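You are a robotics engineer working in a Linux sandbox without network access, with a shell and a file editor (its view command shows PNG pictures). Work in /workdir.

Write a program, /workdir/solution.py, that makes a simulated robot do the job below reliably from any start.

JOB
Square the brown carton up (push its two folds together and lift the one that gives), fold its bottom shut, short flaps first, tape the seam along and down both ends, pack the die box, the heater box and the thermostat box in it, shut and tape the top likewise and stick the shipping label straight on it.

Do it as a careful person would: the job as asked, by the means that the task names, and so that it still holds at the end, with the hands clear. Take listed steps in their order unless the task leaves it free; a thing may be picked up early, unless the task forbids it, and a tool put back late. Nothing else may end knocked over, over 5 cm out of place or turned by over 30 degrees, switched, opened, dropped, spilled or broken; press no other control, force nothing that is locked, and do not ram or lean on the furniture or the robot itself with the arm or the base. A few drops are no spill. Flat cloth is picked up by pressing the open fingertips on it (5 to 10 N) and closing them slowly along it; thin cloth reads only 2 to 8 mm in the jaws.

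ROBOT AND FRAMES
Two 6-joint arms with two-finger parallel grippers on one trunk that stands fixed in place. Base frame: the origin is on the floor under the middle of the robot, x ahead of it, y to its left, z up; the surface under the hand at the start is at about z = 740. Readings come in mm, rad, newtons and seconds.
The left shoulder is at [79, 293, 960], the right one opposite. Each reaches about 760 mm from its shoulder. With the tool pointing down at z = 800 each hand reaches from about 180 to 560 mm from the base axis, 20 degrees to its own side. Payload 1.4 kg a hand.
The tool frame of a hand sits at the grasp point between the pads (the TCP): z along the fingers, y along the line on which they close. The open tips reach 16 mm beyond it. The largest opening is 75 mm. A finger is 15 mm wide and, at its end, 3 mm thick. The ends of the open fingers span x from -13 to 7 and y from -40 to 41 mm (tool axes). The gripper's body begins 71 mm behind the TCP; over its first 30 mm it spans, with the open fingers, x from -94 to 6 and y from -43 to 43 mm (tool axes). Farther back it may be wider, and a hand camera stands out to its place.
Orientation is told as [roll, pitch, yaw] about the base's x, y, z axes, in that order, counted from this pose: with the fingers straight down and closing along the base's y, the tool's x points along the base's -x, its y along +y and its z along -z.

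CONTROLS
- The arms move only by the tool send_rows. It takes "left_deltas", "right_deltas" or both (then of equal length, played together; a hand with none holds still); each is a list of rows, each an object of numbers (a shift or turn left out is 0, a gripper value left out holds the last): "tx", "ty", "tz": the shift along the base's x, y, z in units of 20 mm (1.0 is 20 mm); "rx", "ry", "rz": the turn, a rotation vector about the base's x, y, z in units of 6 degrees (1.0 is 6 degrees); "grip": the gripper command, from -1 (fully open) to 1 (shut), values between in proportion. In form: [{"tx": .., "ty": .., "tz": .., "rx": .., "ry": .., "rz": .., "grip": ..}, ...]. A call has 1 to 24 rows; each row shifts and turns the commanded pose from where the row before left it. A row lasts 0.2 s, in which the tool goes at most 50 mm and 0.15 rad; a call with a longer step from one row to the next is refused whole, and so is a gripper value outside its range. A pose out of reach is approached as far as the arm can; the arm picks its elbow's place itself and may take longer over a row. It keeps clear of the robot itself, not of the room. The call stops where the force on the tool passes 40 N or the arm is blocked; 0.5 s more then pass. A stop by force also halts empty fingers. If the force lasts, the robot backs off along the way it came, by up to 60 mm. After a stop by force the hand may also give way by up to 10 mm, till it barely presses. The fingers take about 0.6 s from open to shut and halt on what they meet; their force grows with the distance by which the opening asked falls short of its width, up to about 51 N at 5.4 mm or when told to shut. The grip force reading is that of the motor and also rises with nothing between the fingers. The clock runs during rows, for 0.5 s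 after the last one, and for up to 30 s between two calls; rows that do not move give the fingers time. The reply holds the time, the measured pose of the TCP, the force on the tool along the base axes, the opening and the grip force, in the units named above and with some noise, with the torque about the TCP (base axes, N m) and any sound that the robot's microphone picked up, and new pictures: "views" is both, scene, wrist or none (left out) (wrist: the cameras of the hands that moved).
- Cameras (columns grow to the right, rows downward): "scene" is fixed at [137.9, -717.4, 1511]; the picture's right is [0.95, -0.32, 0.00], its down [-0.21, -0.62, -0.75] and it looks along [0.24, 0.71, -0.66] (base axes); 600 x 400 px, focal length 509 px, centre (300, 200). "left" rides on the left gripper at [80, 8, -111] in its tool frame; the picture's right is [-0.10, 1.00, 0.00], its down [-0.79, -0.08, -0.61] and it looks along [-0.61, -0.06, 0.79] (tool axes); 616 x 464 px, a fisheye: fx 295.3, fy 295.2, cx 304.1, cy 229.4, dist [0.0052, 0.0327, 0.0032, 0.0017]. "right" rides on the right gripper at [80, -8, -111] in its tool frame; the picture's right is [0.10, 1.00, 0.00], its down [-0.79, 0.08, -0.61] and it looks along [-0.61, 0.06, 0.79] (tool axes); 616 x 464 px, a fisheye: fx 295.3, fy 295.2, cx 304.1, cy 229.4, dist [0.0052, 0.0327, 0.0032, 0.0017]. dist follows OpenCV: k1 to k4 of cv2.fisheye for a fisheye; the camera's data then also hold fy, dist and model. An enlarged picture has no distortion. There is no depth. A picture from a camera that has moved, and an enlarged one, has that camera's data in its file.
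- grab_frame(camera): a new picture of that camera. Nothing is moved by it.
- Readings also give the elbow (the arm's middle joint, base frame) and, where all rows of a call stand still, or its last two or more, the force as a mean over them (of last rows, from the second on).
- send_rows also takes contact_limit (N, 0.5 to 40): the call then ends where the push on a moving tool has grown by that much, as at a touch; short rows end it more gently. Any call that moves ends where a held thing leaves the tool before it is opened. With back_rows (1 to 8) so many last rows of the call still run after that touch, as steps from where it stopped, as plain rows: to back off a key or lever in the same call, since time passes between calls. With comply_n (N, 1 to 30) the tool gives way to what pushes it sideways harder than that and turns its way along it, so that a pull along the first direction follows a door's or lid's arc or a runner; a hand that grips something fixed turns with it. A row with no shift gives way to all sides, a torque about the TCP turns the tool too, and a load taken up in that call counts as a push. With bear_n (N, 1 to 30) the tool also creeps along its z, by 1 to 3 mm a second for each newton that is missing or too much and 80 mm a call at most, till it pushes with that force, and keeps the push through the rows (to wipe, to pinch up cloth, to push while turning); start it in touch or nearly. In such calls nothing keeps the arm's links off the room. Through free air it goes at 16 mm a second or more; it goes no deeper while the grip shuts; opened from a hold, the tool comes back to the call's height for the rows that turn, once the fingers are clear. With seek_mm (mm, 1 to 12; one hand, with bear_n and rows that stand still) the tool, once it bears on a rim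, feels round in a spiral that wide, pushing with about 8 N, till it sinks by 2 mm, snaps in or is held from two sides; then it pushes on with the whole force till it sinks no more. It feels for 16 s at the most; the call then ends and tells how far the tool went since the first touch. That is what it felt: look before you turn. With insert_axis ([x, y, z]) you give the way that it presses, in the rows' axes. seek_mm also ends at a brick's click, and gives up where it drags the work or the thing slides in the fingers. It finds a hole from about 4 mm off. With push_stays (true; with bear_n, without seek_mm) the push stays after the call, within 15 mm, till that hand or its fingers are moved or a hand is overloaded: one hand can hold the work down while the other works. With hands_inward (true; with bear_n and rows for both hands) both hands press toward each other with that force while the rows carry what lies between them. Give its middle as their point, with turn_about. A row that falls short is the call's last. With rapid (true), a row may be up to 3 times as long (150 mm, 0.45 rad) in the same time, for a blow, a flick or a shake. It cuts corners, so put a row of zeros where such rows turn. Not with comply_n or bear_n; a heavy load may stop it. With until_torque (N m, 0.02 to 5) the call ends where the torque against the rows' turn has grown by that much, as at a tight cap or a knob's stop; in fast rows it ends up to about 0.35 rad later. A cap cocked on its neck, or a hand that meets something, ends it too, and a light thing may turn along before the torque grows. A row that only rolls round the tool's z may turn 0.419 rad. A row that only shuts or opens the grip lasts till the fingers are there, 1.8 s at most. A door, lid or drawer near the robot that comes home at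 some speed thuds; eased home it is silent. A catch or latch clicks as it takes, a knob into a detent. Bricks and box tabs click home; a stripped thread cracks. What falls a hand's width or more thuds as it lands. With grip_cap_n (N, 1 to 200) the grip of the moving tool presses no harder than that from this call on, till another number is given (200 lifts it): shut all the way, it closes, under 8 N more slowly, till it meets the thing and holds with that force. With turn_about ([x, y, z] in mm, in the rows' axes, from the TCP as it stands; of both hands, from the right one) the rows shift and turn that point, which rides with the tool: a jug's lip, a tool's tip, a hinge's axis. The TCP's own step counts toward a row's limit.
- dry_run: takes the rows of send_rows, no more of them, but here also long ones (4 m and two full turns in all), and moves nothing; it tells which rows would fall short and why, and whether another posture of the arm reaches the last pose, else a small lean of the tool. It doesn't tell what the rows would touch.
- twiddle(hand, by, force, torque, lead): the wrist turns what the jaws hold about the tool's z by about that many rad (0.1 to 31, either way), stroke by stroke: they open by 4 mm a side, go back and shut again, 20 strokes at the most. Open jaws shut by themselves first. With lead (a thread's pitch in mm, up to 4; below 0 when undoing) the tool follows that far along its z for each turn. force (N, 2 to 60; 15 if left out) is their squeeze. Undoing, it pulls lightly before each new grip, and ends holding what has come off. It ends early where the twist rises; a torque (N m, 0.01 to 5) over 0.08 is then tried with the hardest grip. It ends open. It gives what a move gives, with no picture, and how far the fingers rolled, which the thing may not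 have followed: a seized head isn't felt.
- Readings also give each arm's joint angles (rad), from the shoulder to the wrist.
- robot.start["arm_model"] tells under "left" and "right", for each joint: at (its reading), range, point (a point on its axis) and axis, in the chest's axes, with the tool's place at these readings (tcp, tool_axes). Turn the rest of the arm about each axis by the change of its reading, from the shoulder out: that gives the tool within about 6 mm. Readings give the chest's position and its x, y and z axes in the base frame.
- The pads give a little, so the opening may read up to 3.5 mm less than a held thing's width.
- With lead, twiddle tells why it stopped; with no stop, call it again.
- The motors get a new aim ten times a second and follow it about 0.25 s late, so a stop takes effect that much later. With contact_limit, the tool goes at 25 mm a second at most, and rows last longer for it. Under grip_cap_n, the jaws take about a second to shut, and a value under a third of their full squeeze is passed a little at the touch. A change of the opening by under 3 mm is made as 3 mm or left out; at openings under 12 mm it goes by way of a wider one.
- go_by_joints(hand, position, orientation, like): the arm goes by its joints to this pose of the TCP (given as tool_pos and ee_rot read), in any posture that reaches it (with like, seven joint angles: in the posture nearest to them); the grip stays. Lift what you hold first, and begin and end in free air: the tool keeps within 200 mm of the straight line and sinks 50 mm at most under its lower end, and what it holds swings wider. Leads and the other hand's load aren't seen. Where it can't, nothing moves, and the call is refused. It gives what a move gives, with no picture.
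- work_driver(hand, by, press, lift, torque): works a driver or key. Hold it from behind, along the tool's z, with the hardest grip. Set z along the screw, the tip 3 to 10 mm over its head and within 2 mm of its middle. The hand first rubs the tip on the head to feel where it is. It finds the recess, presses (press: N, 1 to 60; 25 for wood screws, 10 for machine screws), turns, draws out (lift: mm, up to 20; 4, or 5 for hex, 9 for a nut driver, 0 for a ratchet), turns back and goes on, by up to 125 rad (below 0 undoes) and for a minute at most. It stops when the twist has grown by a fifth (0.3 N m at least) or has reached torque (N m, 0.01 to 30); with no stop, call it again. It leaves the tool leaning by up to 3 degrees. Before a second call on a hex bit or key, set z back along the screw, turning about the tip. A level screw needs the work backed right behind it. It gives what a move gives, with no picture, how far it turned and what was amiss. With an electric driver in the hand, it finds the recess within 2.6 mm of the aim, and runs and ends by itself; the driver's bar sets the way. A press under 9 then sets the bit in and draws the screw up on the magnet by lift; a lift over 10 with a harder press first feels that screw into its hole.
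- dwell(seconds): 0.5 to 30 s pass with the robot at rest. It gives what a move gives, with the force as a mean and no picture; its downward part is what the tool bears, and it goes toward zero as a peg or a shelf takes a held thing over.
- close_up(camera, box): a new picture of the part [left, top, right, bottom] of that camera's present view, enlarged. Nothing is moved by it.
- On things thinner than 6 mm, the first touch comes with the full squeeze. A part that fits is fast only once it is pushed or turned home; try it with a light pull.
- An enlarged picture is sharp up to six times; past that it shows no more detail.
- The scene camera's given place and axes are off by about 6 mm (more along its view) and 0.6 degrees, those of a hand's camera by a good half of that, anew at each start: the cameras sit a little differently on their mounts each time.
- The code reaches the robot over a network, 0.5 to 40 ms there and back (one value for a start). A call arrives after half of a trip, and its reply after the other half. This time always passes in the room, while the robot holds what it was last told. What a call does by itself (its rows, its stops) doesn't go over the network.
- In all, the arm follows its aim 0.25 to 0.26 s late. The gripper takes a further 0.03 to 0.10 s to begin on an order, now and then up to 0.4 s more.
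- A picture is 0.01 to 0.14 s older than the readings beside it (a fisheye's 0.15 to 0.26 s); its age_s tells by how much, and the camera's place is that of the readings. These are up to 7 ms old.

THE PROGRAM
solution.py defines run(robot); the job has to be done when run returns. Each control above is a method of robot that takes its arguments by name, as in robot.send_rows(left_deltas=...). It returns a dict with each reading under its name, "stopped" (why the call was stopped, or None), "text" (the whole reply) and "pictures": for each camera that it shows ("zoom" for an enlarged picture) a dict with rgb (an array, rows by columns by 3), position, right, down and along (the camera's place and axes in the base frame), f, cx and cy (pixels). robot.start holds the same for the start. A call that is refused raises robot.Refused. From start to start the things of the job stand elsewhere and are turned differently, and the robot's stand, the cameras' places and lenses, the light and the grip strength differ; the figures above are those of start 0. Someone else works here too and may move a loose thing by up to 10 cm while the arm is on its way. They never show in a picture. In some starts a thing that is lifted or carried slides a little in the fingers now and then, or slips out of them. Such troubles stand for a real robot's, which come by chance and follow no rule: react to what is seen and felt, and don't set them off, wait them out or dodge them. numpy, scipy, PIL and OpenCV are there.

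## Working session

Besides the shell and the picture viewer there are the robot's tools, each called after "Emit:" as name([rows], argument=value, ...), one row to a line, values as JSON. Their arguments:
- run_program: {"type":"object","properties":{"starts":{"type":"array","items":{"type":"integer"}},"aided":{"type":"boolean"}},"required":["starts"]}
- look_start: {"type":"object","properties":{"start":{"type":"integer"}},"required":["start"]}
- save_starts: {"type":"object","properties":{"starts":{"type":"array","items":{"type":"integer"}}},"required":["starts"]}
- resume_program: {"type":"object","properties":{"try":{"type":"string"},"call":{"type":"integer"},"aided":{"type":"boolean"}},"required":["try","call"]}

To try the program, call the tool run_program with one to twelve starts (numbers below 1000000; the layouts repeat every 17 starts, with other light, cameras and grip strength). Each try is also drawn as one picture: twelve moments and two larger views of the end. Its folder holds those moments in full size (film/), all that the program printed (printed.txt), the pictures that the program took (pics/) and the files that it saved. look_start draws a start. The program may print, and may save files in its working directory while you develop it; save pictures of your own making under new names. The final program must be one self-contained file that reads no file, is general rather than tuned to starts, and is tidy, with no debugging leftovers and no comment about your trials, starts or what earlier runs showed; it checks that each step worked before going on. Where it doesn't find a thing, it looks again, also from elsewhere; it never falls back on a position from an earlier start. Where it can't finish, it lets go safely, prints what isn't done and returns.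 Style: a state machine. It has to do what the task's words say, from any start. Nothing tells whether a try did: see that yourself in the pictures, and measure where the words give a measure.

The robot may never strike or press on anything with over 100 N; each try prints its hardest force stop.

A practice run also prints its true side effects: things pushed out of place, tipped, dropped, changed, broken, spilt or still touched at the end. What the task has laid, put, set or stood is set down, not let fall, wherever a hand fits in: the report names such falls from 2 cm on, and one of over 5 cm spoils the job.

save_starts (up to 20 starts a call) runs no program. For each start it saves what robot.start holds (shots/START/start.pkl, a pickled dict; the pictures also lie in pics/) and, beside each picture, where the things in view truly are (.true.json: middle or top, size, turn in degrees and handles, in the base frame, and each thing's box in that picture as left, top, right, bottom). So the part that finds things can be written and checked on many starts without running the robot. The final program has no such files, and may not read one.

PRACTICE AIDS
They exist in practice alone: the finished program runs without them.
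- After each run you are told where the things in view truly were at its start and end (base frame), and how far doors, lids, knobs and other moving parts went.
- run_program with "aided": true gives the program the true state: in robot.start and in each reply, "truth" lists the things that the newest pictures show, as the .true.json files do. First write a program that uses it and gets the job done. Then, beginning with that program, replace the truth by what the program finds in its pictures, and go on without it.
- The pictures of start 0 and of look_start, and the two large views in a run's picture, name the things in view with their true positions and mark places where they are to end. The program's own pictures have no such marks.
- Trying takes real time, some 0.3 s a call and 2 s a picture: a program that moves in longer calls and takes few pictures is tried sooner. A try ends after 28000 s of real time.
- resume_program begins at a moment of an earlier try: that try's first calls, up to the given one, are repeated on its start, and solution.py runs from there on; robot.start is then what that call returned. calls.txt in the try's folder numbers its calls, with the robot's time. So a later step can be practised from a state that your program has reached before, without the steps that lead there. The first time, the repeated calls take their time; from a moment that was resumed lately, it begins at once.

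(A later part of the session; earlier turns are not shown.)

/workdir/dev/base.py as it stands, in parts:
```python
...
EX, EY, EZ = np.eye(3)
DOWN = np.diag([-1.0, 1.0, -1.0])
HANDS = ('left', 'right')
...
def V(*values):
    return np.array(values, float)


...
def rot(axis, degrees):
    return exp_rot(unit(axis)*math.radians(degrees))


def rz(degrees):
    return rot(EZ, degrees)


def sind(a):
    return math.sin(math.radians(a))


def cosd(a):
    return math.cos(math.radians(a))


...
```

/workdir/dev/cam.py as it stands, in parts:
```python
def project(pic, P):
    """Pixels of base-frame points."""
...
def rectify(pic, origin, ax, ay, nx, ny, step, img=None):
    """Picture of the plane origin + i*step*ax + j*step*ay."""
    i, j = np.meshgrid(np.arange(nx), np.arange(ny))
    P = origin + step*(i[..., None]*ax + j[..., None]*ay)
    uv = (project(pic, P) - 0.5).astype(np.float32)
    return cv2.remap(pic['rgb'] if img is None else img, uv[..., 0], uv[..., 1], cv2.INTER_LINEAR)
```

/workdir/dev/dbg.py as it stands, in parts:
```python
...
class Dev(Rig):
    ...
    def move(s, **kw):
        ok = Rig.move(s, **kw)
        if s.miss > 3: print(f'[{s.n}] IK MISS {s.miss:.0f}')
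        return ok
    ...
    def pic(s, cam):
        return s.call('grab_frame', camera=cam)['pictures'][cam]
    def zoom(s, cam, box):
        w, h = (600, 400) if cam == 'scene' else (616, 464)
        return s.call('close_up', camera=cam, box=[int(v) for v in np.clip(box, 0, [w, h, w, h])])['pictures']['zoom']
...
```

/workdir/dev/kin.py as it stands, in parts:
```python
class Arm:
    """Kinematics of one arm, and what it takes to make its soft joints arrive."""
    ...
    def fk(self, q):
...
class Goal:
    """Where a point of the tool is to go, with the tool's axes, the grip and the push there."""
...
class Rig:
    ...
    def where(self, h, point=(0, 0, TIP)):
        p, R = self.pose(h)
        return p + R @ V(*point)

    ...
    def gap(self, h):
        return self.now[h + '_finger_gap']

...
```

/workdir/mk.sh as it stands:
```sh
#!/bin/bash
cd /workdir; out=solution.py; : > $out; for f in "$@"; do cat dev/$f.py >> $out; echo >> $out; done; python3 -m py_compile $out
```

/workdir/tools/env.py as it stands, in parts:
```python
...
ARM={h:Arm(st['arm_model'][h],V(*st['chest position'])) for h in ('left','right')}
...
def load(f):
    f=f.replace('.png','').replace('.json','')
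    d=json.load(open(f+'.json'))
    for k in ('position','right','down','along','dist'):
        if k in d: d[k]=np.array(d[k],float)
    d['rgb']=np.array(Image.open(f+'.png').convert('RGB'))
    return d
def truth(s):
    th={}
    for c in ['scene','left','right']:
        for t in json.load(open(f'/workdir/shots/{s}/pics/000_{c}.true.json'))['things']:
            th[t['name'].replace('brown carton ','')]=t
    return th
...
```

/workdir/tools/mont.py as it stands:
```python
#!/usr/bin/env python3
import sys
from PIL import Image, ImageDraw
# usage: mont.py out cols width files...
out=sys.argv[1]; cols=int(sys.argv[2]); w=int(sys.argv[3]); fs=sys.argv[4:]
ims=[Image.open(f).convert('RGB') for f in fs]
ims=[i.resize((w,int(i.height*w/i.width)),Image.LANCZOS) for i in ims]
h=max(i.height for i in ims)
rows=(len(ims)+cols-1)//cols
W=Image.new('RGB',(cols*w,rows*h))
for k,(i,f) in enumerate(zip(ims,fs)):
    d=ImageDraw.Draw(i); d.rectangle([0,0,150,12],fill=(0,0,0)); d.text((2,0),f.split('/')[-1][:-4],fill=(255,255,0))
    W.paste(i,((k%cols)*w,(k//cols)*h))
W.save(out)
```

View /tmp/m.png

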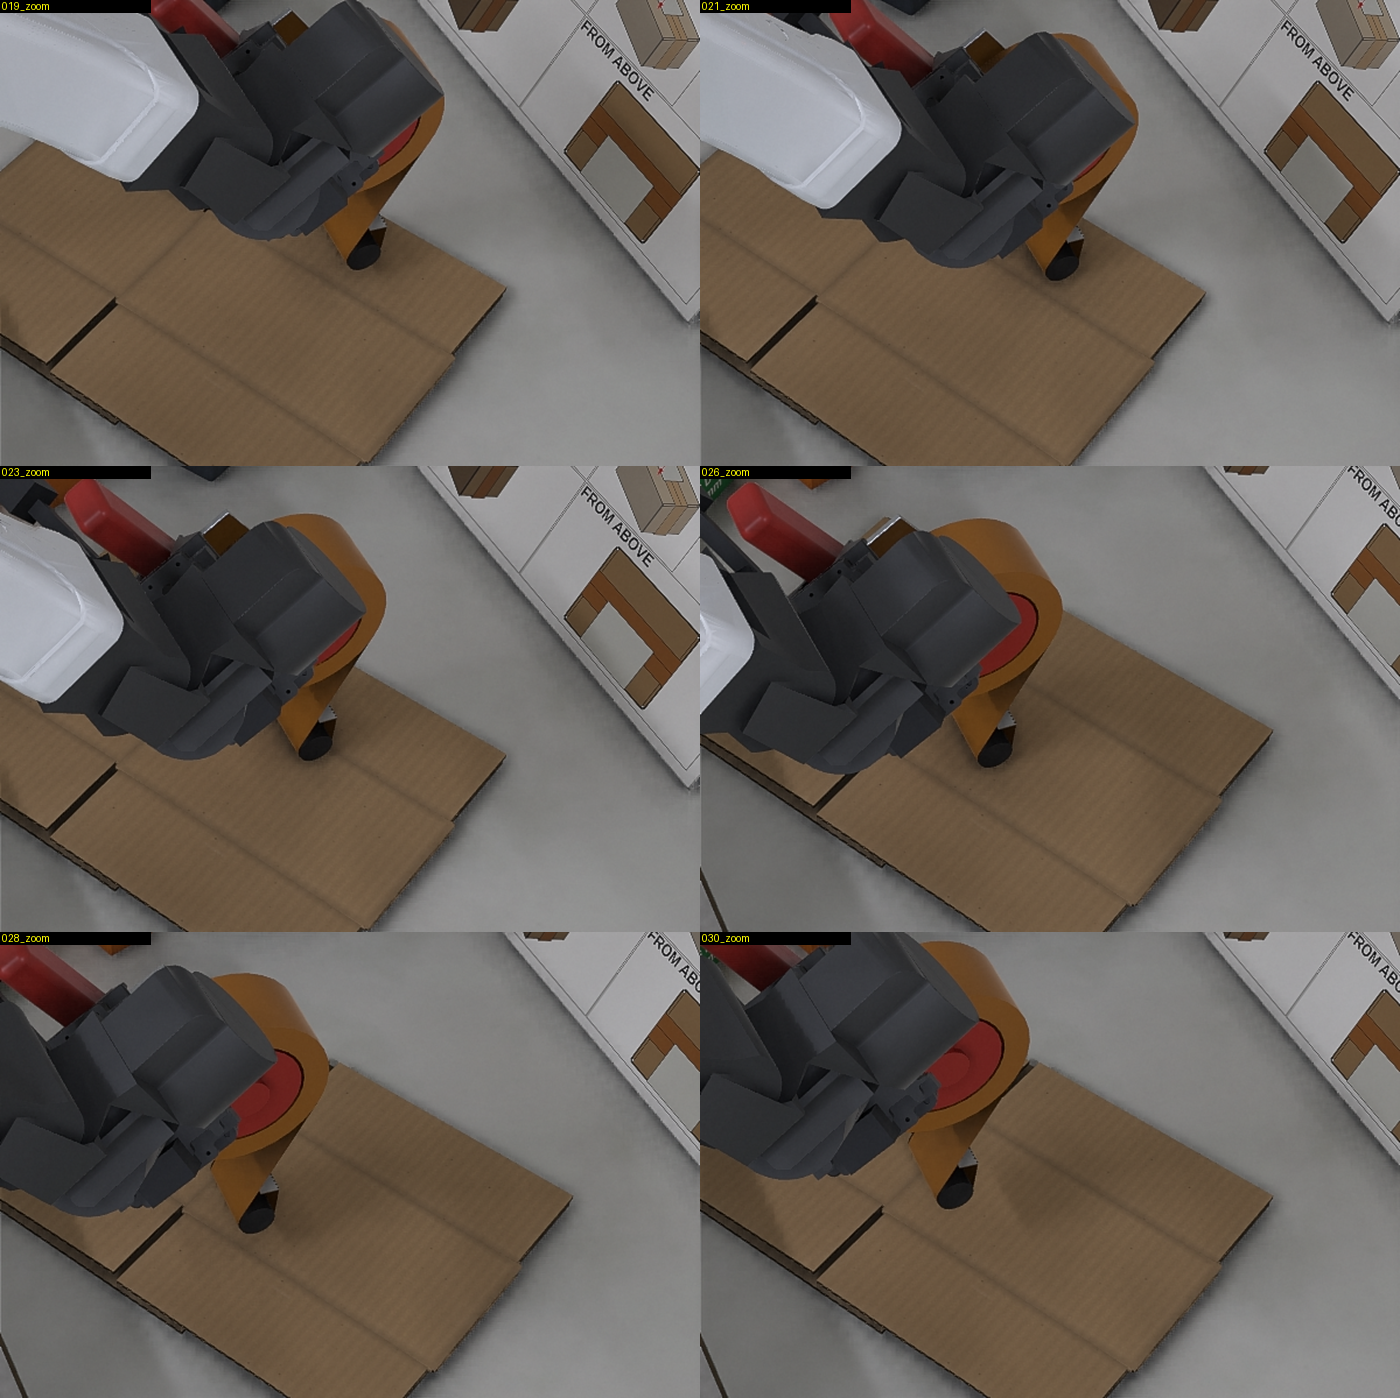

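View /workdir/start0/pics/000_scene.png

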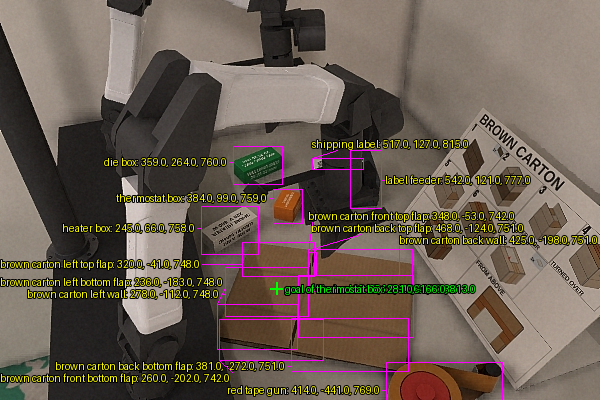

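```bash
cd /workdir; cat runs/014_start10/calls.txt | cut -c1-150 | head -30
cat > dev/e9.py <<'E'
def gunR(n,t,phi):
    u=cosd(phi)*n+sind(phi)*t; v=sind(phi)*n-cosd(phi)*t
    return np.column_stack([u,v,np.cross(u,v)])
def run(robot):
    b = Dev(robot)
    gam=45
    Rg = rot(EY,-gam)@DOWN   # tool axes in gun frame
    gp = V(-62,-19,-4)
    roller = Rg.T@(V(141,-50,0)-gp)
    b.arm['right'].load=(4.0,Rg.T@(V(30,0,0)-gp))
    n=-EZ; t=-EX
    S=V(500,-150,753+12.5)
    sc=b.pic('scene')
    def go(p,phi,push=None,**kw):
        b.move(right=Goal(p,gunR(n,t,phi)@Rg,push=push,point=roller),**kw)
        print(f'[{b.n}] phi',phi,'roller',b.where('right',roller),'want',p,'F',b.now['right_contact_force'],'T',b.now['right_ft_torque'],'gap',b.gap('right'))
    def look(p):
        uv=project(sc,p); b.zoom('scene',[uv[0]-75,uv[1]-50,uv[0]+75,uv[1]+50])
        g=b.T.get('red tape gun'); print('   gun',g and (g['centre'],g['yaw'],g['tilt']), [x['name'] for x in b.newest if 'tape' in x['name']], b.T.get('brown carton',{}).get('centre'))
    go(S+20*EZ,-35,settle=2)
    go(S-2*EZ,-35,push=-6*EZ,speed=40)
    go(S-2*EZ,-35,push=-14*EZ,speed=40,hold=4); look(S)
    go(S-2*EZ+60*t,-35,push=-14*EZ,speed=30); look(S+30*t)
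    go(S-2*EZ+60*t,-10,push=-10*EZ,speed=30,turn=15); look(S+30*t)
    go(S-2*EZ+100*t,-10,push=-10*EZ,speed=30); look(S+60*t)
    go(S+40*EZ+120*t,-10,speed=30); look(S+60*t)
    b.pic('scene')
E
./mk.sh base kin cam dbg e9
```

```text
1 2.7 s send_rows
2 3.4 s send_rows
3 4.2 s send_rows
4 5.7 s send_rows
5 6.4 s send_rows
6 7.2 s send_rows
7 8.7 s send_rows
8 8.8 s grab_frame
9 10.9 s send_rows
10 10.9 s grab_frame
11 14.9 s send_rows
12 14.9 s close_up
13 16.1 s send_rows
14 16.8 s send_rows
15 17.5 s send_rows
16 17.6 s close_up
17 19.0 s send_rows
18 19.0 s close_up
19 20.6 s send_rows
20 20.6 s close_up
21 22.8 s send_rows
22 22.8 s close_up
23 24.4 s send_rows
24 24.4 s close_up
25 25.8 s send_rows
26 25.8 s close_up
27 25.8 s grab_frame
```

Emit:
resume_program(try="014_start10", call=15, aided=true)

```text
start 10: the program ran to its end; ended at 33 s after 17 calls; force stops 0; side effects: sc gun is still touched; picture: runs/015_start10/film.png
truly, at the start (base frame, mm): brown carton middle [368.0, -74.0, 742.0], turned -63.0 degrees; die box middle [282.0, 146.0, 760.0], turned -143.0 degrees; brown carton inside top [328.0, -94.0, 813.0], turned -63.0 degrees; heater box middle [409.0, 325.0, 758.0], turned 6.0 degrees; thermostat box middle [402.0, 158.0, 759.0], turned -73.0 degrees; shipping label middle [513.0, 164.0, 815.0], turned -62.0 degrees; brown carton left bottom flap middle [281.0, -85.0, 748.0], turned to 0.0 degrees (shut 90.0, open 0.0); brown carton front bottom flap middle [291.0, -114.0, 742.0], turned to 0.0 degrees (shut 90.0, open 0.0); brown carton left wall middle [354.0, -47.0, 748.0], turned to 2.0 degrees (shut 90.0, open 0.0); brown carton back bottom flap middle [356.0, -238.0, 751.0], turned to 0.0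 degrees (shut 90.0, open 0.0); brown carton back wall middle [432.0, -198.0, 751.0], turned to 178.0 degrees (shut 90.0, open 0.0); brown carton left top flap middle [427.0, -9.0, 748.0], turned to 0.0 degrees (shut 90.0, open 0.0); brown carton front top flap middle [444.0, -34.0, 742.0], turned to 0.0 degrees (shut 90.0, open 0.0); brown carton back top flap middle [509.0, -158.0, 751.0], turned to 0.0 degrees (shut 90.0, open 0.0); label feeder middle [536.0, 176.0, 777.0], turned -62.0 degrees; red tape gun middle [476.0, -448.0, 769.0], turned 2.0 degrees
truly, at the end (base frame, mm): brown carton middle [368.0, -74.0, 742.0], turned -63.0 degrees; die box middle [282.0, 146.0, 760.0], turned -143.0 degrees; brown carton inside top [328.0, -94.0, 813.0], turned -63.0 degrees; heater box middle [409.0, 325.0, 758.0], turned 6.0 degrees; thermostat box middle [402.0, 158.0, 759.0], turned -73.0 degrees; shipping label middle [513.0, 164.0, 815.0], turned -62.0 degrees; red tape gun middle [414.0, -148.0, 978.0], turned 2.0 degrees; label feeder middle [536.0, 176.0, 777.0], turned -62.0 degrees; brown carton left top flap middle [427.0, -9.0, 748.0], turned to 0.0 degrees (shut 90.0, open 0.0); brown carton left wall middle [354.0, -47.0, 748.0], turned to 2.0 degrees (shut 90.0, open 0.0); brown carton back wall middle [432.0, -198.0, 751.0], turned to 178.0 degrees (shut 90.0, open 0.0); brown carton back bottom flap middle [356.0, -238.0, 751.0], turned to 0.0 degrees (shut 90.0, open 0.0); brown carton front bottom flap middle [291.0, -114.0, 742.0], turned to 0.0 degrees (shut 90.0, open 0.0); brown carton right wall middle [446.0, -225.0, 744.0], turned to 2.0 degrees (shut 90.0, open 0.0); brown carton left bottom flap middle [281.0, -85.0, 748.0], turned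 to -0.0 degrees (shut 90.0, open 0.0); brown carton front top flap middle [444.0, -34.0, 742.0], turned to 0.1 degrees (shut 90.0, open 0.0)
truly, parts that move: brown carton left bottom flap turns from 90 (shut) to 0 (open) degrees: 0 at the start, 0 to 0 on the way, -0 at the end; brown carton front bottom flap turns from 90 (shut) to 0 (open) degrees: 0 at the start, 0 to 0 on the way, 0 at the end; brown carton left wall turns from 90 (shut) to 0 (open) degrees: 2 at the start, 2 to 2 on the way, 2 at the end; brown carton back bottom flap turns from 90 (shut) to 0 (open) degrees: 0 at the start, 0 to 0 on the way, 0 at the end; brown carton back wall turns from 90 (shut) to 0 (open) degrees: 178 at the start, 178 to 178 on the way, 178 at the end; brown carton left top flap turns from 90 (shut) to 0 (open) degrees: 0 at the start, 0 to 0 on the way, 0 at the end; brown carton front top flap turns from 90 (shut) to 0 (open) degrees: 0 at the start, 0 to 0.1 on the way, 0.1 at the end; brown carton back top flap turns from 90 (shut) to 0 (open) degrees: 0 at the start, 0 to 0.5 on the way, 0.4 at the end
[5] phi -35 roller [ 506.3 -139.9  796.6] want [ 500.  -150.   785.5] F [1.5, -1.0, -3.6] T [0.05, 0.26, 0.07] gap 21.8
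[6] phi -35 roller [ 492.2 -152.2  767. ] want [ 500.  -150.   763.5] F [0.5, -1.4, -0.3] T [-0.01, 0.1, 0.04] gap 21.8
[7] phi -35 roller [ 489.5 -155.4  762.8] want [ 500.  -150.   763.5] F [0.5, -0.4, 7.8] T [-0.09, -0.66, -0.05] gap 21.8
   gun ([450.0, -155.0, 908.0], -3.0, 89) ['red tape gun'] [368.0, -74.0, 745.0]
[9] phi -35 roller [ 423.4 -169.2  764.8] want [ 440.  -150.   763.5] F [2.8, -0.9, 4.8] T [-0.07, -0.77, -0.04] gap 21.8
   gun ([387.0, -165.0, 909.0], -9.0, 87) ['red tape gun'] [368.0, -74.0, 745.0]
[11] phi -10 roller [ 444.1 -157.8  768.2] want [ 440.  -150.   763.5] F [-1.3, 0.5, -0.6] T [0.04, 0.04, 0.01] gap 21.8
   gun ([459.0, -156.0, 914.0], -13.0, 87) ['red tape gun'] [368.0, -74.0, 742.0]
[13] phi -10 roller [ 417.  -156.1  768.6] want [ 400.  -150.   763.5] F [3.3, -0.4, -0.2] T [0.03, 0.12, -0.02] gap 21.8
   gun ([426.0, -156.0, 914.0], -10.0, 87) ['red tape gun'] [368.0, -74.0, 742.0]
[15] phi -10 roller [ 406.9 -138.1  834.2] want [ 380.  -150.   805.5] F [0.7, -0.4, -6.7] T [-0.07, 0.08, 0.02] gap 21.8
   gun ([414.0, -148.0, 978.0], 2.0, 91) ['red tape gun'] [368.0, -74.0, 742.0]
```

```bash
cd /workdir; python3 tools/mont.py /tmp/m.png 3 500 runs/015_start10/pics/*zoom.png
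```

```text
(no output)
```

View /tmp/m.png

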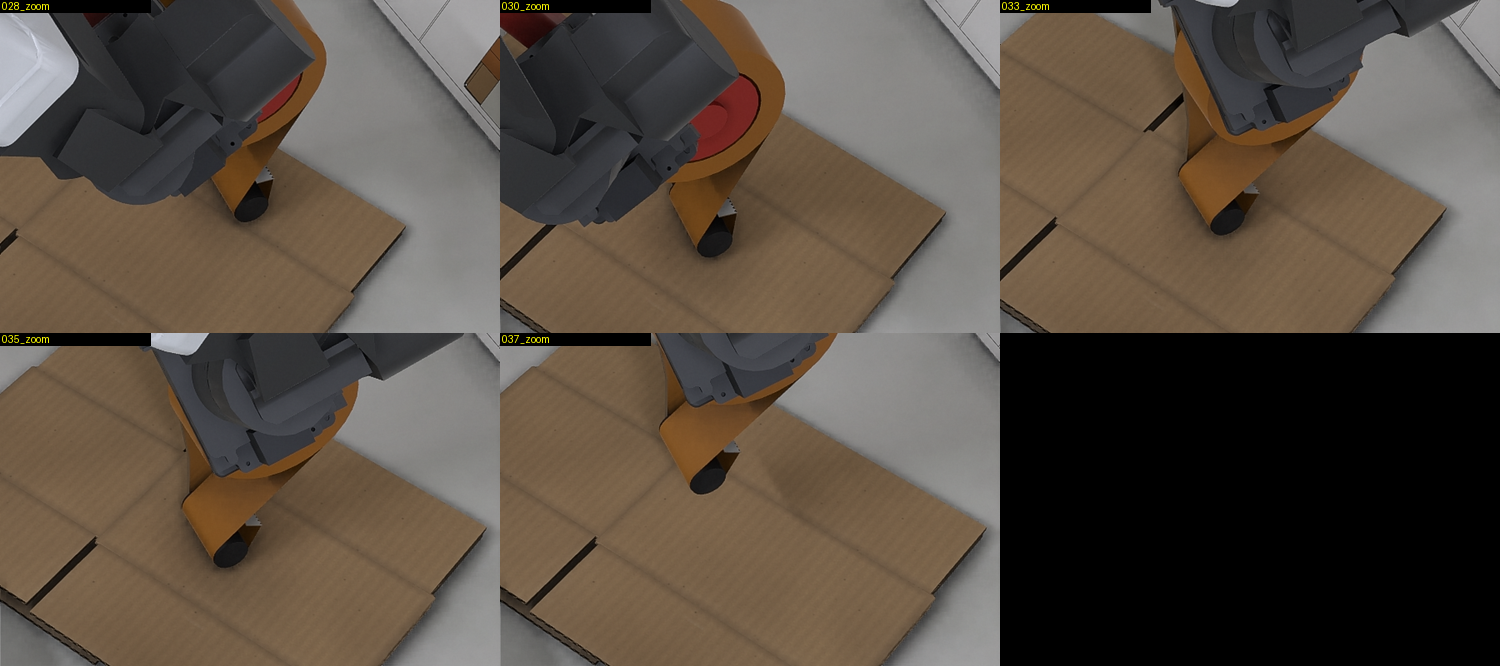

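```bash
cd /workdir; python3 - <<'E'
s=open('dev/e9.py').read()
i=s.index("    go(S+20*EZ,-35,settle=2)")
s=s[:i]+'''    go(S+20*EZ,-35,settle=2)
    S=V(400,-40,750+12.5)
    go(S+25*EZ,-35,settle=2)
    go(S-4*EZ,-35,push=-10*EZ,speed=40,hold=5)
    go(S-4*EZ+60*t,-35,push=-10*EZ,speed=30); look(S+30*t)
    go(S-4*EZ,-35,push=-10*EZ,speed=30); look(S+30*t)
    go(S+40*EZ,-35,speed=60); look(S+30*t)
    S=V(440,-200,753+12.5)
    go(S+30*EZ,25,speed=60,turn=20,settle=2); look(S)
    go(S-4*EZ,25,push=-10*EZ,speed=30,hold=4); look(S)
    go(S-4*EZ+60*t,25,push=-10*EZ,speed=30); look(S+30*t)
    go(S+30*EZ+60*t,25,speed=30); look(S+30*t)
    S=V(560,-280,740+12.5)
    go(S+50*EZ,-60,speed=100,turn=20,settle=2)
    go(S-4*EZ,-60,push=-10*EZ,speed=30,hold=4); 
    go(S-4*EZ+50*t,-60,push=-10*EZ,speed=30); look(S+30*t)
    go(S+40*EZ+60*t,-60,speed=30); look(S+30*t)
    b.pic('scene')
'''
open('dev/e9.py','w').write(s)
E
./mk.sh base kin cam dbg e9
```

```text
(no output)
```

Emit:
resume_program(try="014_start10", call=15, aided=true)

```text
start 10: the program ran to its end; ended at 62 s after 37 calls; force stops 0; side effects: sc gun is still touched; picture: runs/016_start10/film.png
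truly, at the start (base frame, mm): brown carton middle [368.0, -74.0, 742.0], turned -63.0 degrees; die box middle [282.0, 146.0, 760.0], turned -143.0 degrees; brown carton inside top [328.0, -94.0, 813.0], turned -63.0 degrees; heater box middle [409.0, 325.0, 758.0], turned 6.0 degrees; thermostat box middle [402.0, 158.0, 759.0], turned -73.0 degrees; shipping label middle [513.0, 164.0, 815.0], turned -62.0 degrees; brown carton left bottom flap middle [281.0, -85.0, 748.0], turned to 0.0 degrees (shut 90.0, open 0.0); brown carton front bottom flap middle [291.0, -114.0, 742.0], turned to 0.0 degrees (shut 90.0, open 0.0); brown carton left wall middle [354.0, -47.0, 748.0], turned to 2.0 degrees (shut 90.0, open 0.0); brown carton back bottom flap middle [356.0, -238.0, 751.0], turned to 0.0 degrees (shut 90.0, open 0.0); brown carton back wall middle [432.0, -198.0, 751.0], turned to 178.0 degrees (shut 90.0, open 0.0); brown carton left top flap middle [427.0, -9.0, 748.0], turned to 0.0 degrees (shut 90.0, open 0.0); brown carton front top flap middle [444.0, -34.0, 742.0], turned to 0.0 degrees (shut 90.0, open 0.0); brown carton back top flap middle [509.0, -158.0, 751.0], turned to 0.0 degrees (shut 90.0, open 0.0); label feeder middle [536.0, 176.0, 777.0], turned -62.0 degrees; red tape gun middle [476.0, -448.0, 769.0], turned 2.0 degrees
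truly, at the end (base frame, mm): brown carton middle [363.0, -34.0, 742.0], turned -74.0 degrees; die box middle [282.0, 146.0, 760.0], turned -143.0 degrees; brown carton inside top [320.0, -47.0, 813.0], turned -74.0 degrees; heater box middle [409.0, 325.0, 758.0], turned 6.0 degrees; thermostat box middle [402.0, 158.0, 759.0], turned -73.0 degrees; shipping label middle [513.0, 164.0, 815.0], turned -62.0 degrees; red tape gun middle [413.0, -279.0, 938.0], turned 0.0 degrees; brown carton back bottom flap middle [319.0, -193.0, 751.0], turned to 0.0 degrees (shut 90.0, open 0.0); brown carton back wall middle [402.0, -169.0, 751.0], turned to 178.0 degrees (shut 90.0, open 0.0); brown carton left wall middle [355.0, -5.0, 748.0], turned to 2.0 degrees (shut 90.0, open 0.0); brown carton right top flap middle [489.0, -175.0, 744.0], turned to 0.0 degrees (shut 90.0, open 0.0); brown carton back top flap middle [485.0, -145.0, 750.0], turned to 0.4 degrees (shut 90.0, open 0.0); brown carton left top flap middle [434.0, 17.0, 748.0], turned to 0.0 degrees (shut 90.0, open 0.0); brown carton left bottom flap middle [276.0, -28.0, 748.0], turned to 0.0 degrees (shut 90.0, open 0.0); label feeder middle [536.0, 176.0, 777.0], turned -62.0 degrees; brown carton front top flap middle [446.0, -11.0, 742.0], turned to 0.1 degrees (shut 90.0, open 0.0)
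truly, parts that move: brown carton left bottom flap turns from 90 (shut) to 0 (open) degrees: 0 at the start, 0 to 0 on the way, 0 at the end; brown carton front bottom flap turns from 90 (shut) to 0 (open) degrees: 0 at the start, 0 to 0 on the way, 0 at the end; brown carton left wall turns from 90 (shut) to 0 (open) degrees: 2 at the start, 2 to 2 on the way, 2 at the end; brown carton back bottom flap turns from 90 (shut) to 0 (open) degrees: 0 at the start, 0 to 0 on the way, 0 at the end; brown carton back wall turns from 90 (shut) to 0 (open) degrees: 178 at the start, 178 to 178 on the way, 178 at the end; brown carton left top flap turns from 90 (shut) to 0 (open) degrees: 0 at the start, 0 to 0 on the way, 0 at the end; brown carton front top flap turns from 90 (shut) to 0 (open) degrees: 0 at the start, 0 to 0.1 on the way, 0.1 at the end; brown carton back top flap turns from 90 (shut) to 0 (open) degrees: 0 at the start, 0 to 0.5 on the way, 0.4 at the end
[5] phi -35 roller [ 509.1 -140.5  797. ] want [ 500.  -150.   785.5] F [2.9, -1.1, -4.7] T [0.0, 0.24, 0.06] gap 21.8
[9] phi -35 roller [409.2 -37.5 798.1] want [400.  -40.  787.5] F [0.0, 0.3, -1.9] T [0.0, 0.2, -0.01] gap 21.8
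[10] phi -35 roller [391.1 -45.3 763.4] want [400.  -40.  758.5] F [-0.8, -0.7, 7.1] T [-0.22, -0.42, -0.06] gap 21.8
[11] IK MISS 14
[11] phi -35 roller [339.5 -64.3 764.2] want [340.  -40.  758.5] F [2.1, 2.0, 2.3] T [0.21, -0.47, 0.02] gap 21.8
   gun ([294.0, -60.0, 905.0], -3.0, 85) ['red tape gun'] [368.0, -74.0, 742.0]
[13] phi -35 roller [391.9 -40.3 764.1] want [400.  -40.  758.5] F [-2.3, 0.2, 3.4] T [0.01, -0.32, 0.0] gap 21.8
   gun ([346.0, -40.0, 906.0], 0.0, 88) ['red tape gun'] [368.0, -74.0, 742.0]
[15] phi -35 roller [423.3 -22.  837.8] want [400.  -40.  802.5] F [0.0, 0.5, -5.4] T [0.0, 0.27, 0.03] gap 21.8
   gun ([368.0, -30.0, 973.0], 2.0, 91) ['red tape gun'] [368.0, -74.0, 742.0]
[20] IK MISS 42
[20] phi 25 roller [ 488.8 -170.1  786.7] want [ 440.  -200.   795.5] F [-4.0, 0.8, -5.2] T [0.07, -0.04, -0.01] gap 21.8
   gun ([553.0, -192.0, 914.0], 161.0, 91) ['red tape gun'] [368.0, -74.0, 742.0]
[22] IK MISS 36
[22] phi 25 roller [ 488.8 -180.5  762.5] want [ 440.  -200.   761.5] F [-4.7, -0.5, 8.1] T [-0.09, 0.89, 0.11] gap 21.8
   gun ([551.0, -196.0, 895.0], 166.0, 91) ['red tape gun'] [368.0, -74.0, 745.0]
[24] IK MISS 20
[24] phi 25 roller [ 414.5 -174.7  764.5] want [ 380.  -200.   761.5] F [5.2, -1.1, 7.7] T [0.03, 0.72, -0.03] gap 21.8
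   gun ([488.0, -190.0, 889.0], 165.0, 93) ['red tape gun'] [368.0, -74.0, 745.0]
[26] IK MISS 28
[26] phi 25 roller [ 403.  -179.1  785.3] want [ 380.  -200.   795.5] F [5.4, -1.8, -3.3] T [-0.02, 0.02, 0.03] gap 21.8
   gun ([483.0, -197.0, 903.0], 174.0, 89) ['red tape gun'] [368.0, -74.0, 742.0]
[31] phi -60 roller [ 582.3 -275.8  841.3] want [ 560.  -280.   802.5] F [0.5, 1.9, -3.3] T [0.0, 0.35, 0.07] gap 21.8
[32] phi -60 roller [ 549.2 -277.2  753.6] want [ 560.  -280.   748.5] F [0.2, 0.8, 5.7] T [0.04, -0.77, -0.06] gap 21.8
[33] phi -60 roller [ 498.4 -277.   755.1] want [ 510.  -280.   748.5] F [3.2, -1.2, 0.9] T [-0.08, -0.7, -0.12] gap 21.8
   gun ([403.0, -277.0, 868.0], -2.0, 89) ['red tape gun'] [364.0, -47.0, 744.0]
[35] phi -60 roller [ 524.9 -275.2  842.6] want [ 500.  -280.   792.5] F [1.2, 1.0, -6.1] T [-0.04, 0.4, -0.04] gap 21.8
   gun ([413.0, -279.0, 938.0], 0.0, 89) ['red tape gun'] [363.0, -34.0, 742.0]
```

```bash
cd /workdir; python3 tools/mont.py /tmp/m.png 3 500 runs/016_start10/pics/*zoom.png
```

```text
(no output)
```

View /tmp/m.png

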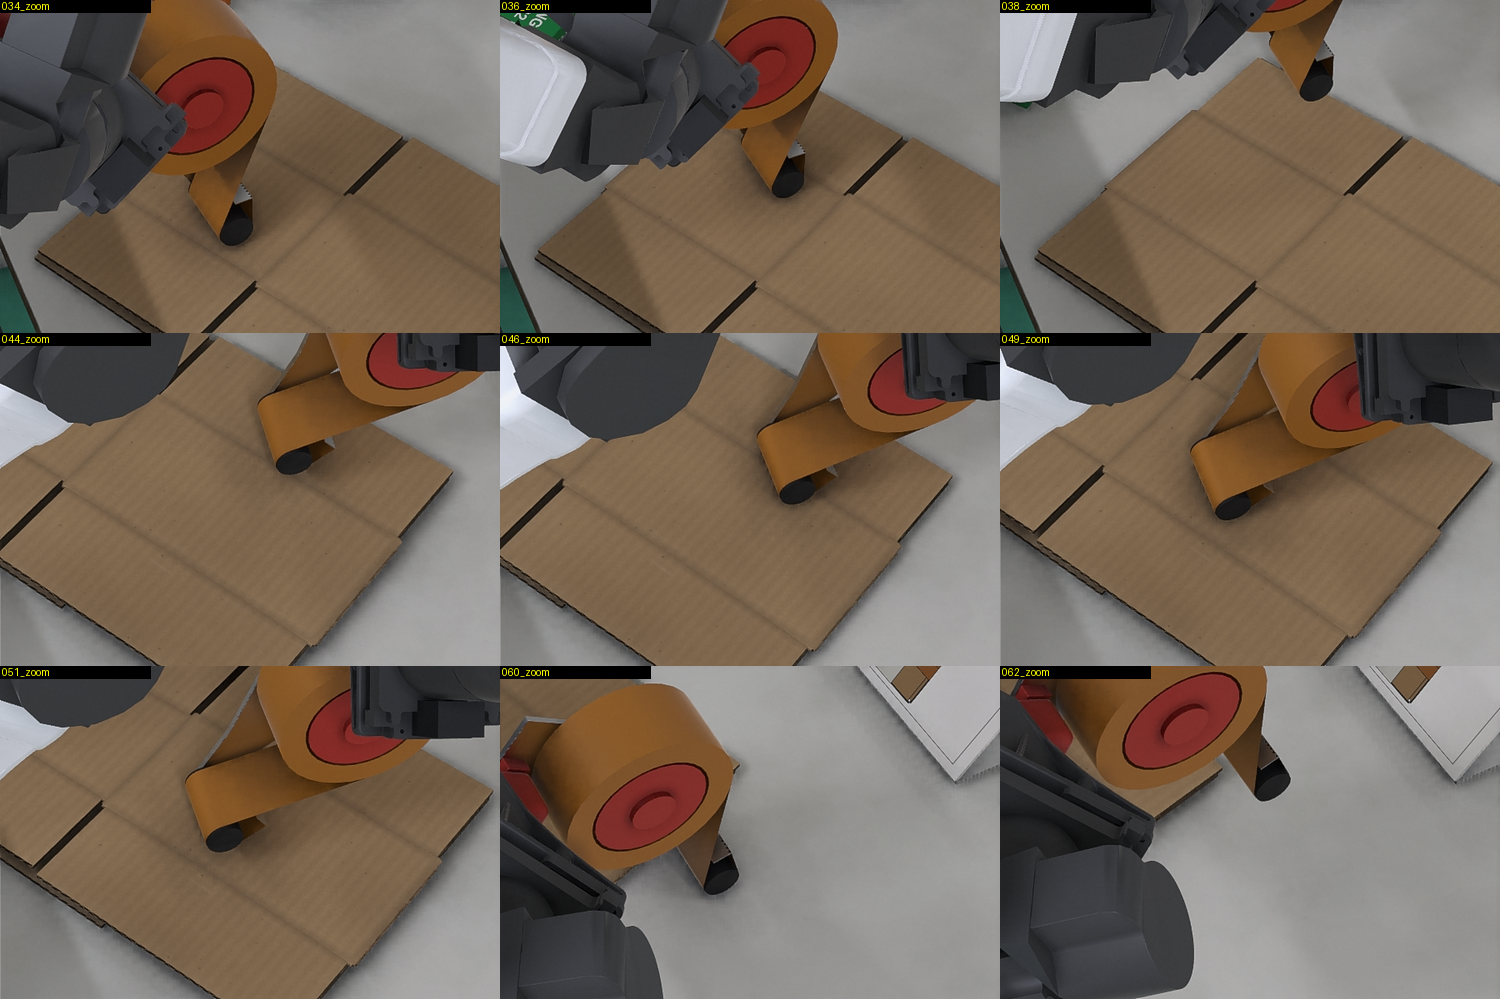

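```bash
cd /workdir
cat > /tmp/lay.py <<'E'
exec(open('/workdir/tools/env.py').read())
tiles=[]
for s in range(17):
    T=truth(s); pic=load(f'/workdir/shots/{s}/pics/000_scene')
    step=3.0
    im=rectify(pic,V(900,450,740),-EY,-EX,370,270,step)
    im=Image.fromarray(im); d=ImageDraw.Draw(im,'RGBA')
    P=lambda p:((450-p[1])/step,(900-p[0])/step)
    for x in range(100,900,100): d.line([P((x,450)),P((x,-660))],fill=(0,255,255,60)); d.text(P((x,450)),str(x),fill=(255,255,0))
    for y in range(-600,500,100): d.line([P((900,y)),P((90,y))],fill=(0,255,255,60 if y else 160))
    def rect(c,yaw,a,b,col):
        R=rz(yaw); pts=[P(V(*c)+R@V(i*a/2,j*b/2,0)) for i,j in ((1,1),(1,-1),(-1,-1),(-1,1),(1,1))]; d.line(pts,fill=col,width=2)
    for n,col in (('die box',(0,255,0)),('heater box',(255,255,255)),('thermostat box',(255,128,0)),('label feeder',(0,0,255)),('red tape gun',(255,0,0))):
        if n in T: rect(T[n]['centre'],T[n]['yaw'],*T[n]['size'][:2],col)
    if 'brown carton' in T:
        c=T['brown carton']; rect(V(*c['centre'])+70*rz(c['yaw'])@EX,c['yaw'],340,241,(255,255,0))
    d.text((340,5),str(s),fill=(255,0,0))
    tiles.append(im)
W=Image.new('RGB',(370*5,270*4))
for k,t in enumerate(tiles): W.paste(t,((k%5)*370,(k//5)*270))
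W.save('/tmp/lay.png')
E
python3 /tmp/lay.py
```

```text
(no output)
```

View /tmp/lay.png

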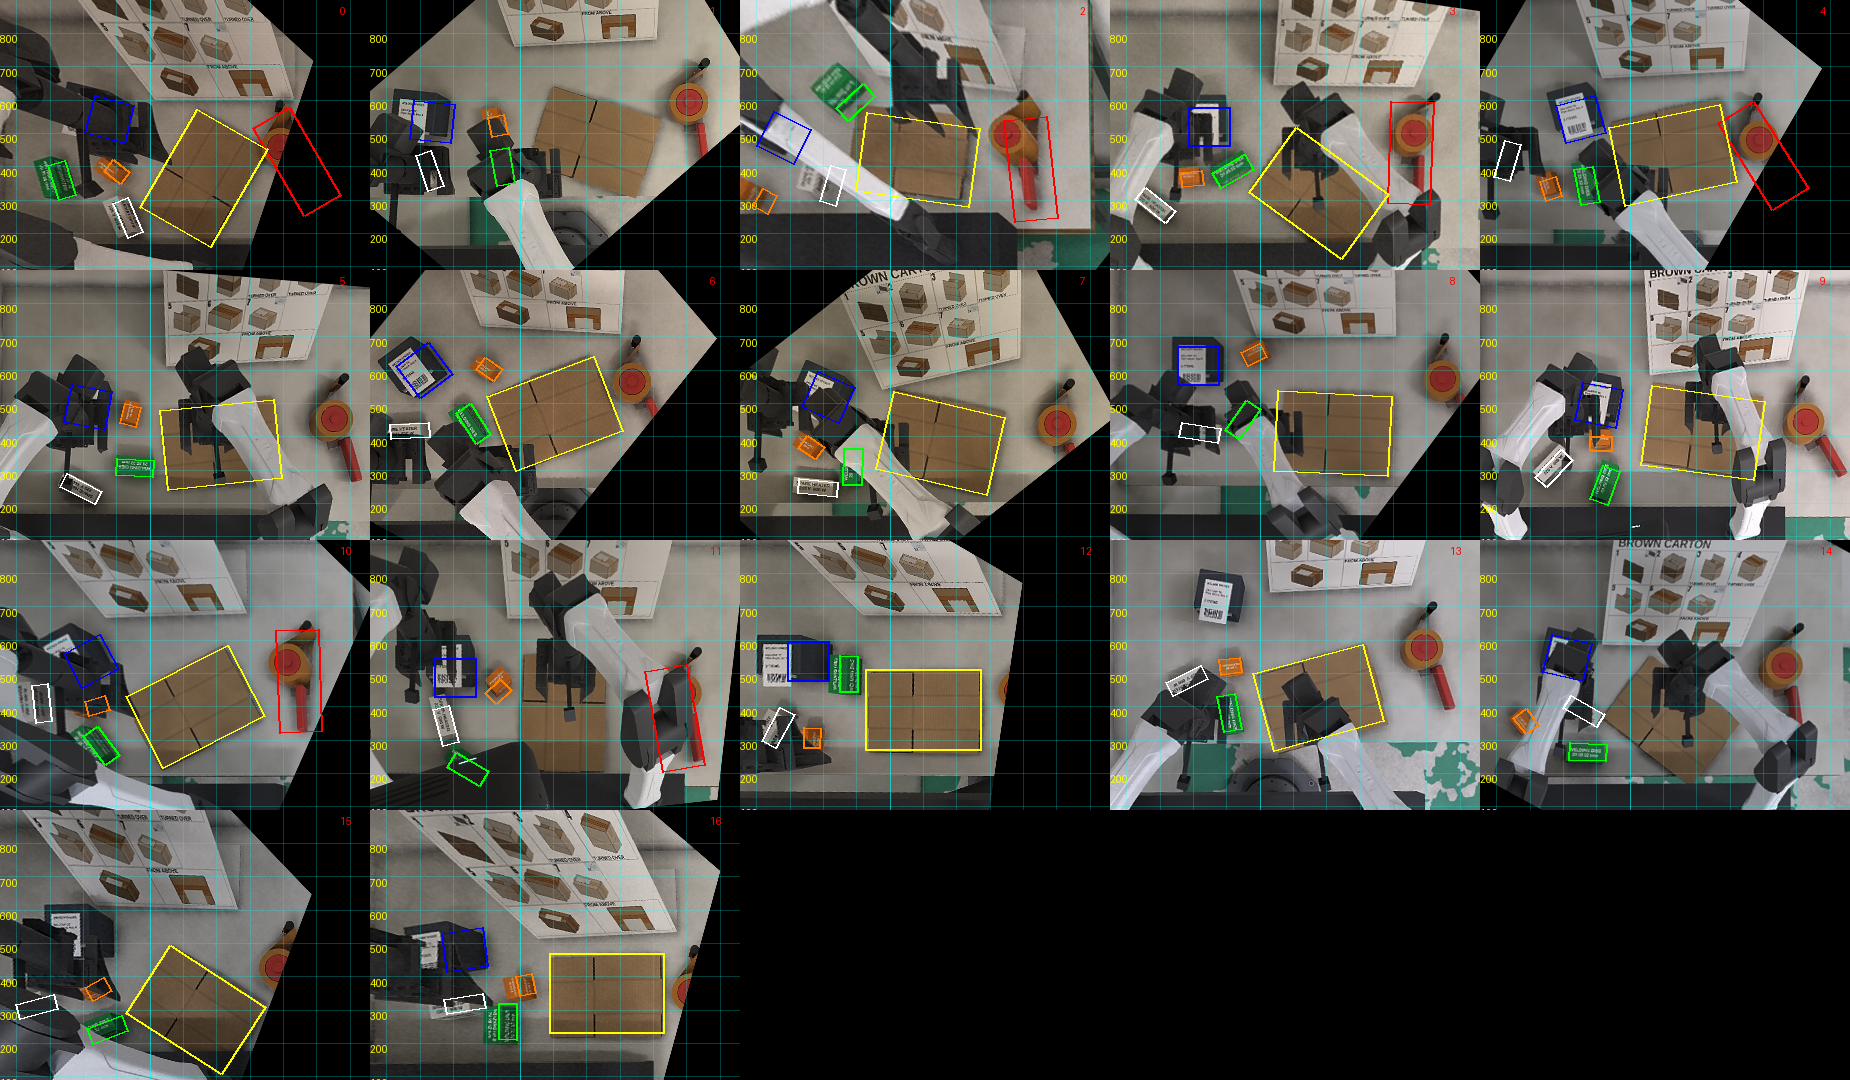

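```bash
cd /workdir; cat > /tmp/a.py <<'E'
exec(open('/workdir/tools/env.py').read())
np.set_printoptions(precision=3,suppress=True,linewidth=200)
for h in HANDS:
    a=ARM[h]; print(h,'range',a.range.T)
    p,R,P,A=a.fk(np.zeros(6)); print('zero: tcp',p,'\nR',R,'\nP',P,'\nA',A)
for s in (1,5,11):
    st=pickle.load(open(f'/workdir/shots/{s}/start.pkl','rb')); print(st['chest position'],st['chest axes'])
    a=Arm(st['arm_model']['left'],V(*st['chest position'])); p,R,P,A=a.fk(np.zeros(6)); print(p,P[0],P[5])
print(st.keys())
E
python3 /tmp/a.py
```

```text
left range [[-2.583 -1.536  0.035 -1.536  0.035 -2.059]
 [ 3.019  2.059  3.054  1.536  3.107  2.059]]
zero: tcp [  64.021  133.737 1542.985] 
R [[ 1.  0. -0.]
 [-0. -0. -1.]
 [-0.  1. -0.]] 
P [[  59.9    300.1    919.2  ]
 [  79.938  300.048  960.1  ]
 [  79.937  300.071 1224.116]
 [  20.009  300.074 1469.077]
 [ -19.484  300.079 1543.044]
 [  20.012  264.729 1543.037]] 
A [[ 0.  0. -1.]
 [ 0.  1.  0.]
 [ 0.  1.  0.]
 [ 0.  1.  0.]
 [-1.  0.  0.]
 [ 0.  1.  0.]]
right range [[-2.583 -1.536  0.035 -1.536  0.035 -2.059]
 [ 3.019  2.059  3.054  1.536  3.107  2.059]]
zero: tcp [  63.866 -133.621 1543.103] 
R [[ 1. -0. -0.]
 [ 0.  0.  1.]
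 [-0. -1.  0.]] 
P [[  59.9   -299.9    919.2  ]
 [  79.886 -299.833  960.1  ]
 [  79.901 -299.928 1224.103]
 [  19.873 -299.826 1469.078]
 [ -19.649 -299.908 1543.111]
 [  19.829 -264.627 1543.105]] 
A [[ 0.  0.  1.]
 [ 0.  1.  0.]
 [ 0.  1.  0.]
 [ 0.  1. -0.]
 [ 1. -0. -0.]
 [ 0.  1.  0.]]
[0.1, 0.1, 959.9] [[1.0, 0.0004, 0.0], [-0.0004, 1.0, 0.0], [0.0, 0.0, 1.0]]
[  64.097  133.878 1542.949] [ 60.1 300.1 919. ] [  20.121  264.869 1542.924]
[0.0, -0.2, 960.1] [[1.0, 0.0004, 0.0], [-0.0004, 1.0, 0.0], [0.0, 0.0, 1.0]]
[  63.987  133.569 1543.104] [ 60.  299.8 919.2] [  20.01   264.517 1543.095]
[-0.0, 0.0, 960.0] [[1.0, 0.0004, 0.0], [-0.0004, 1.0, 0.0], [0.0, 0.0, 1.0]]
[  64.171  133.624 1543.03 ] [ 60.  300.  919.1] [  20.149  264.638 1543.054]
dict_keys(['stopped', 'text', 'clock', 'left_tool_pos', 'left_ee_rot', 'left_contact_force', 'left_ft_torque', 'left_finger_gap', 'left_gripper_force', 'left_joint angles', 'left_elbow', 'right_tool_pos', 'right_ee_rot', 'right_contact_force', 'right_ft_torque', 'right_finger_gap', 'right_gripper_force', 'right_joint angles', 'right_elbow', 'chest position', 'chest axes', 'pictures', 'arm_model'])
```

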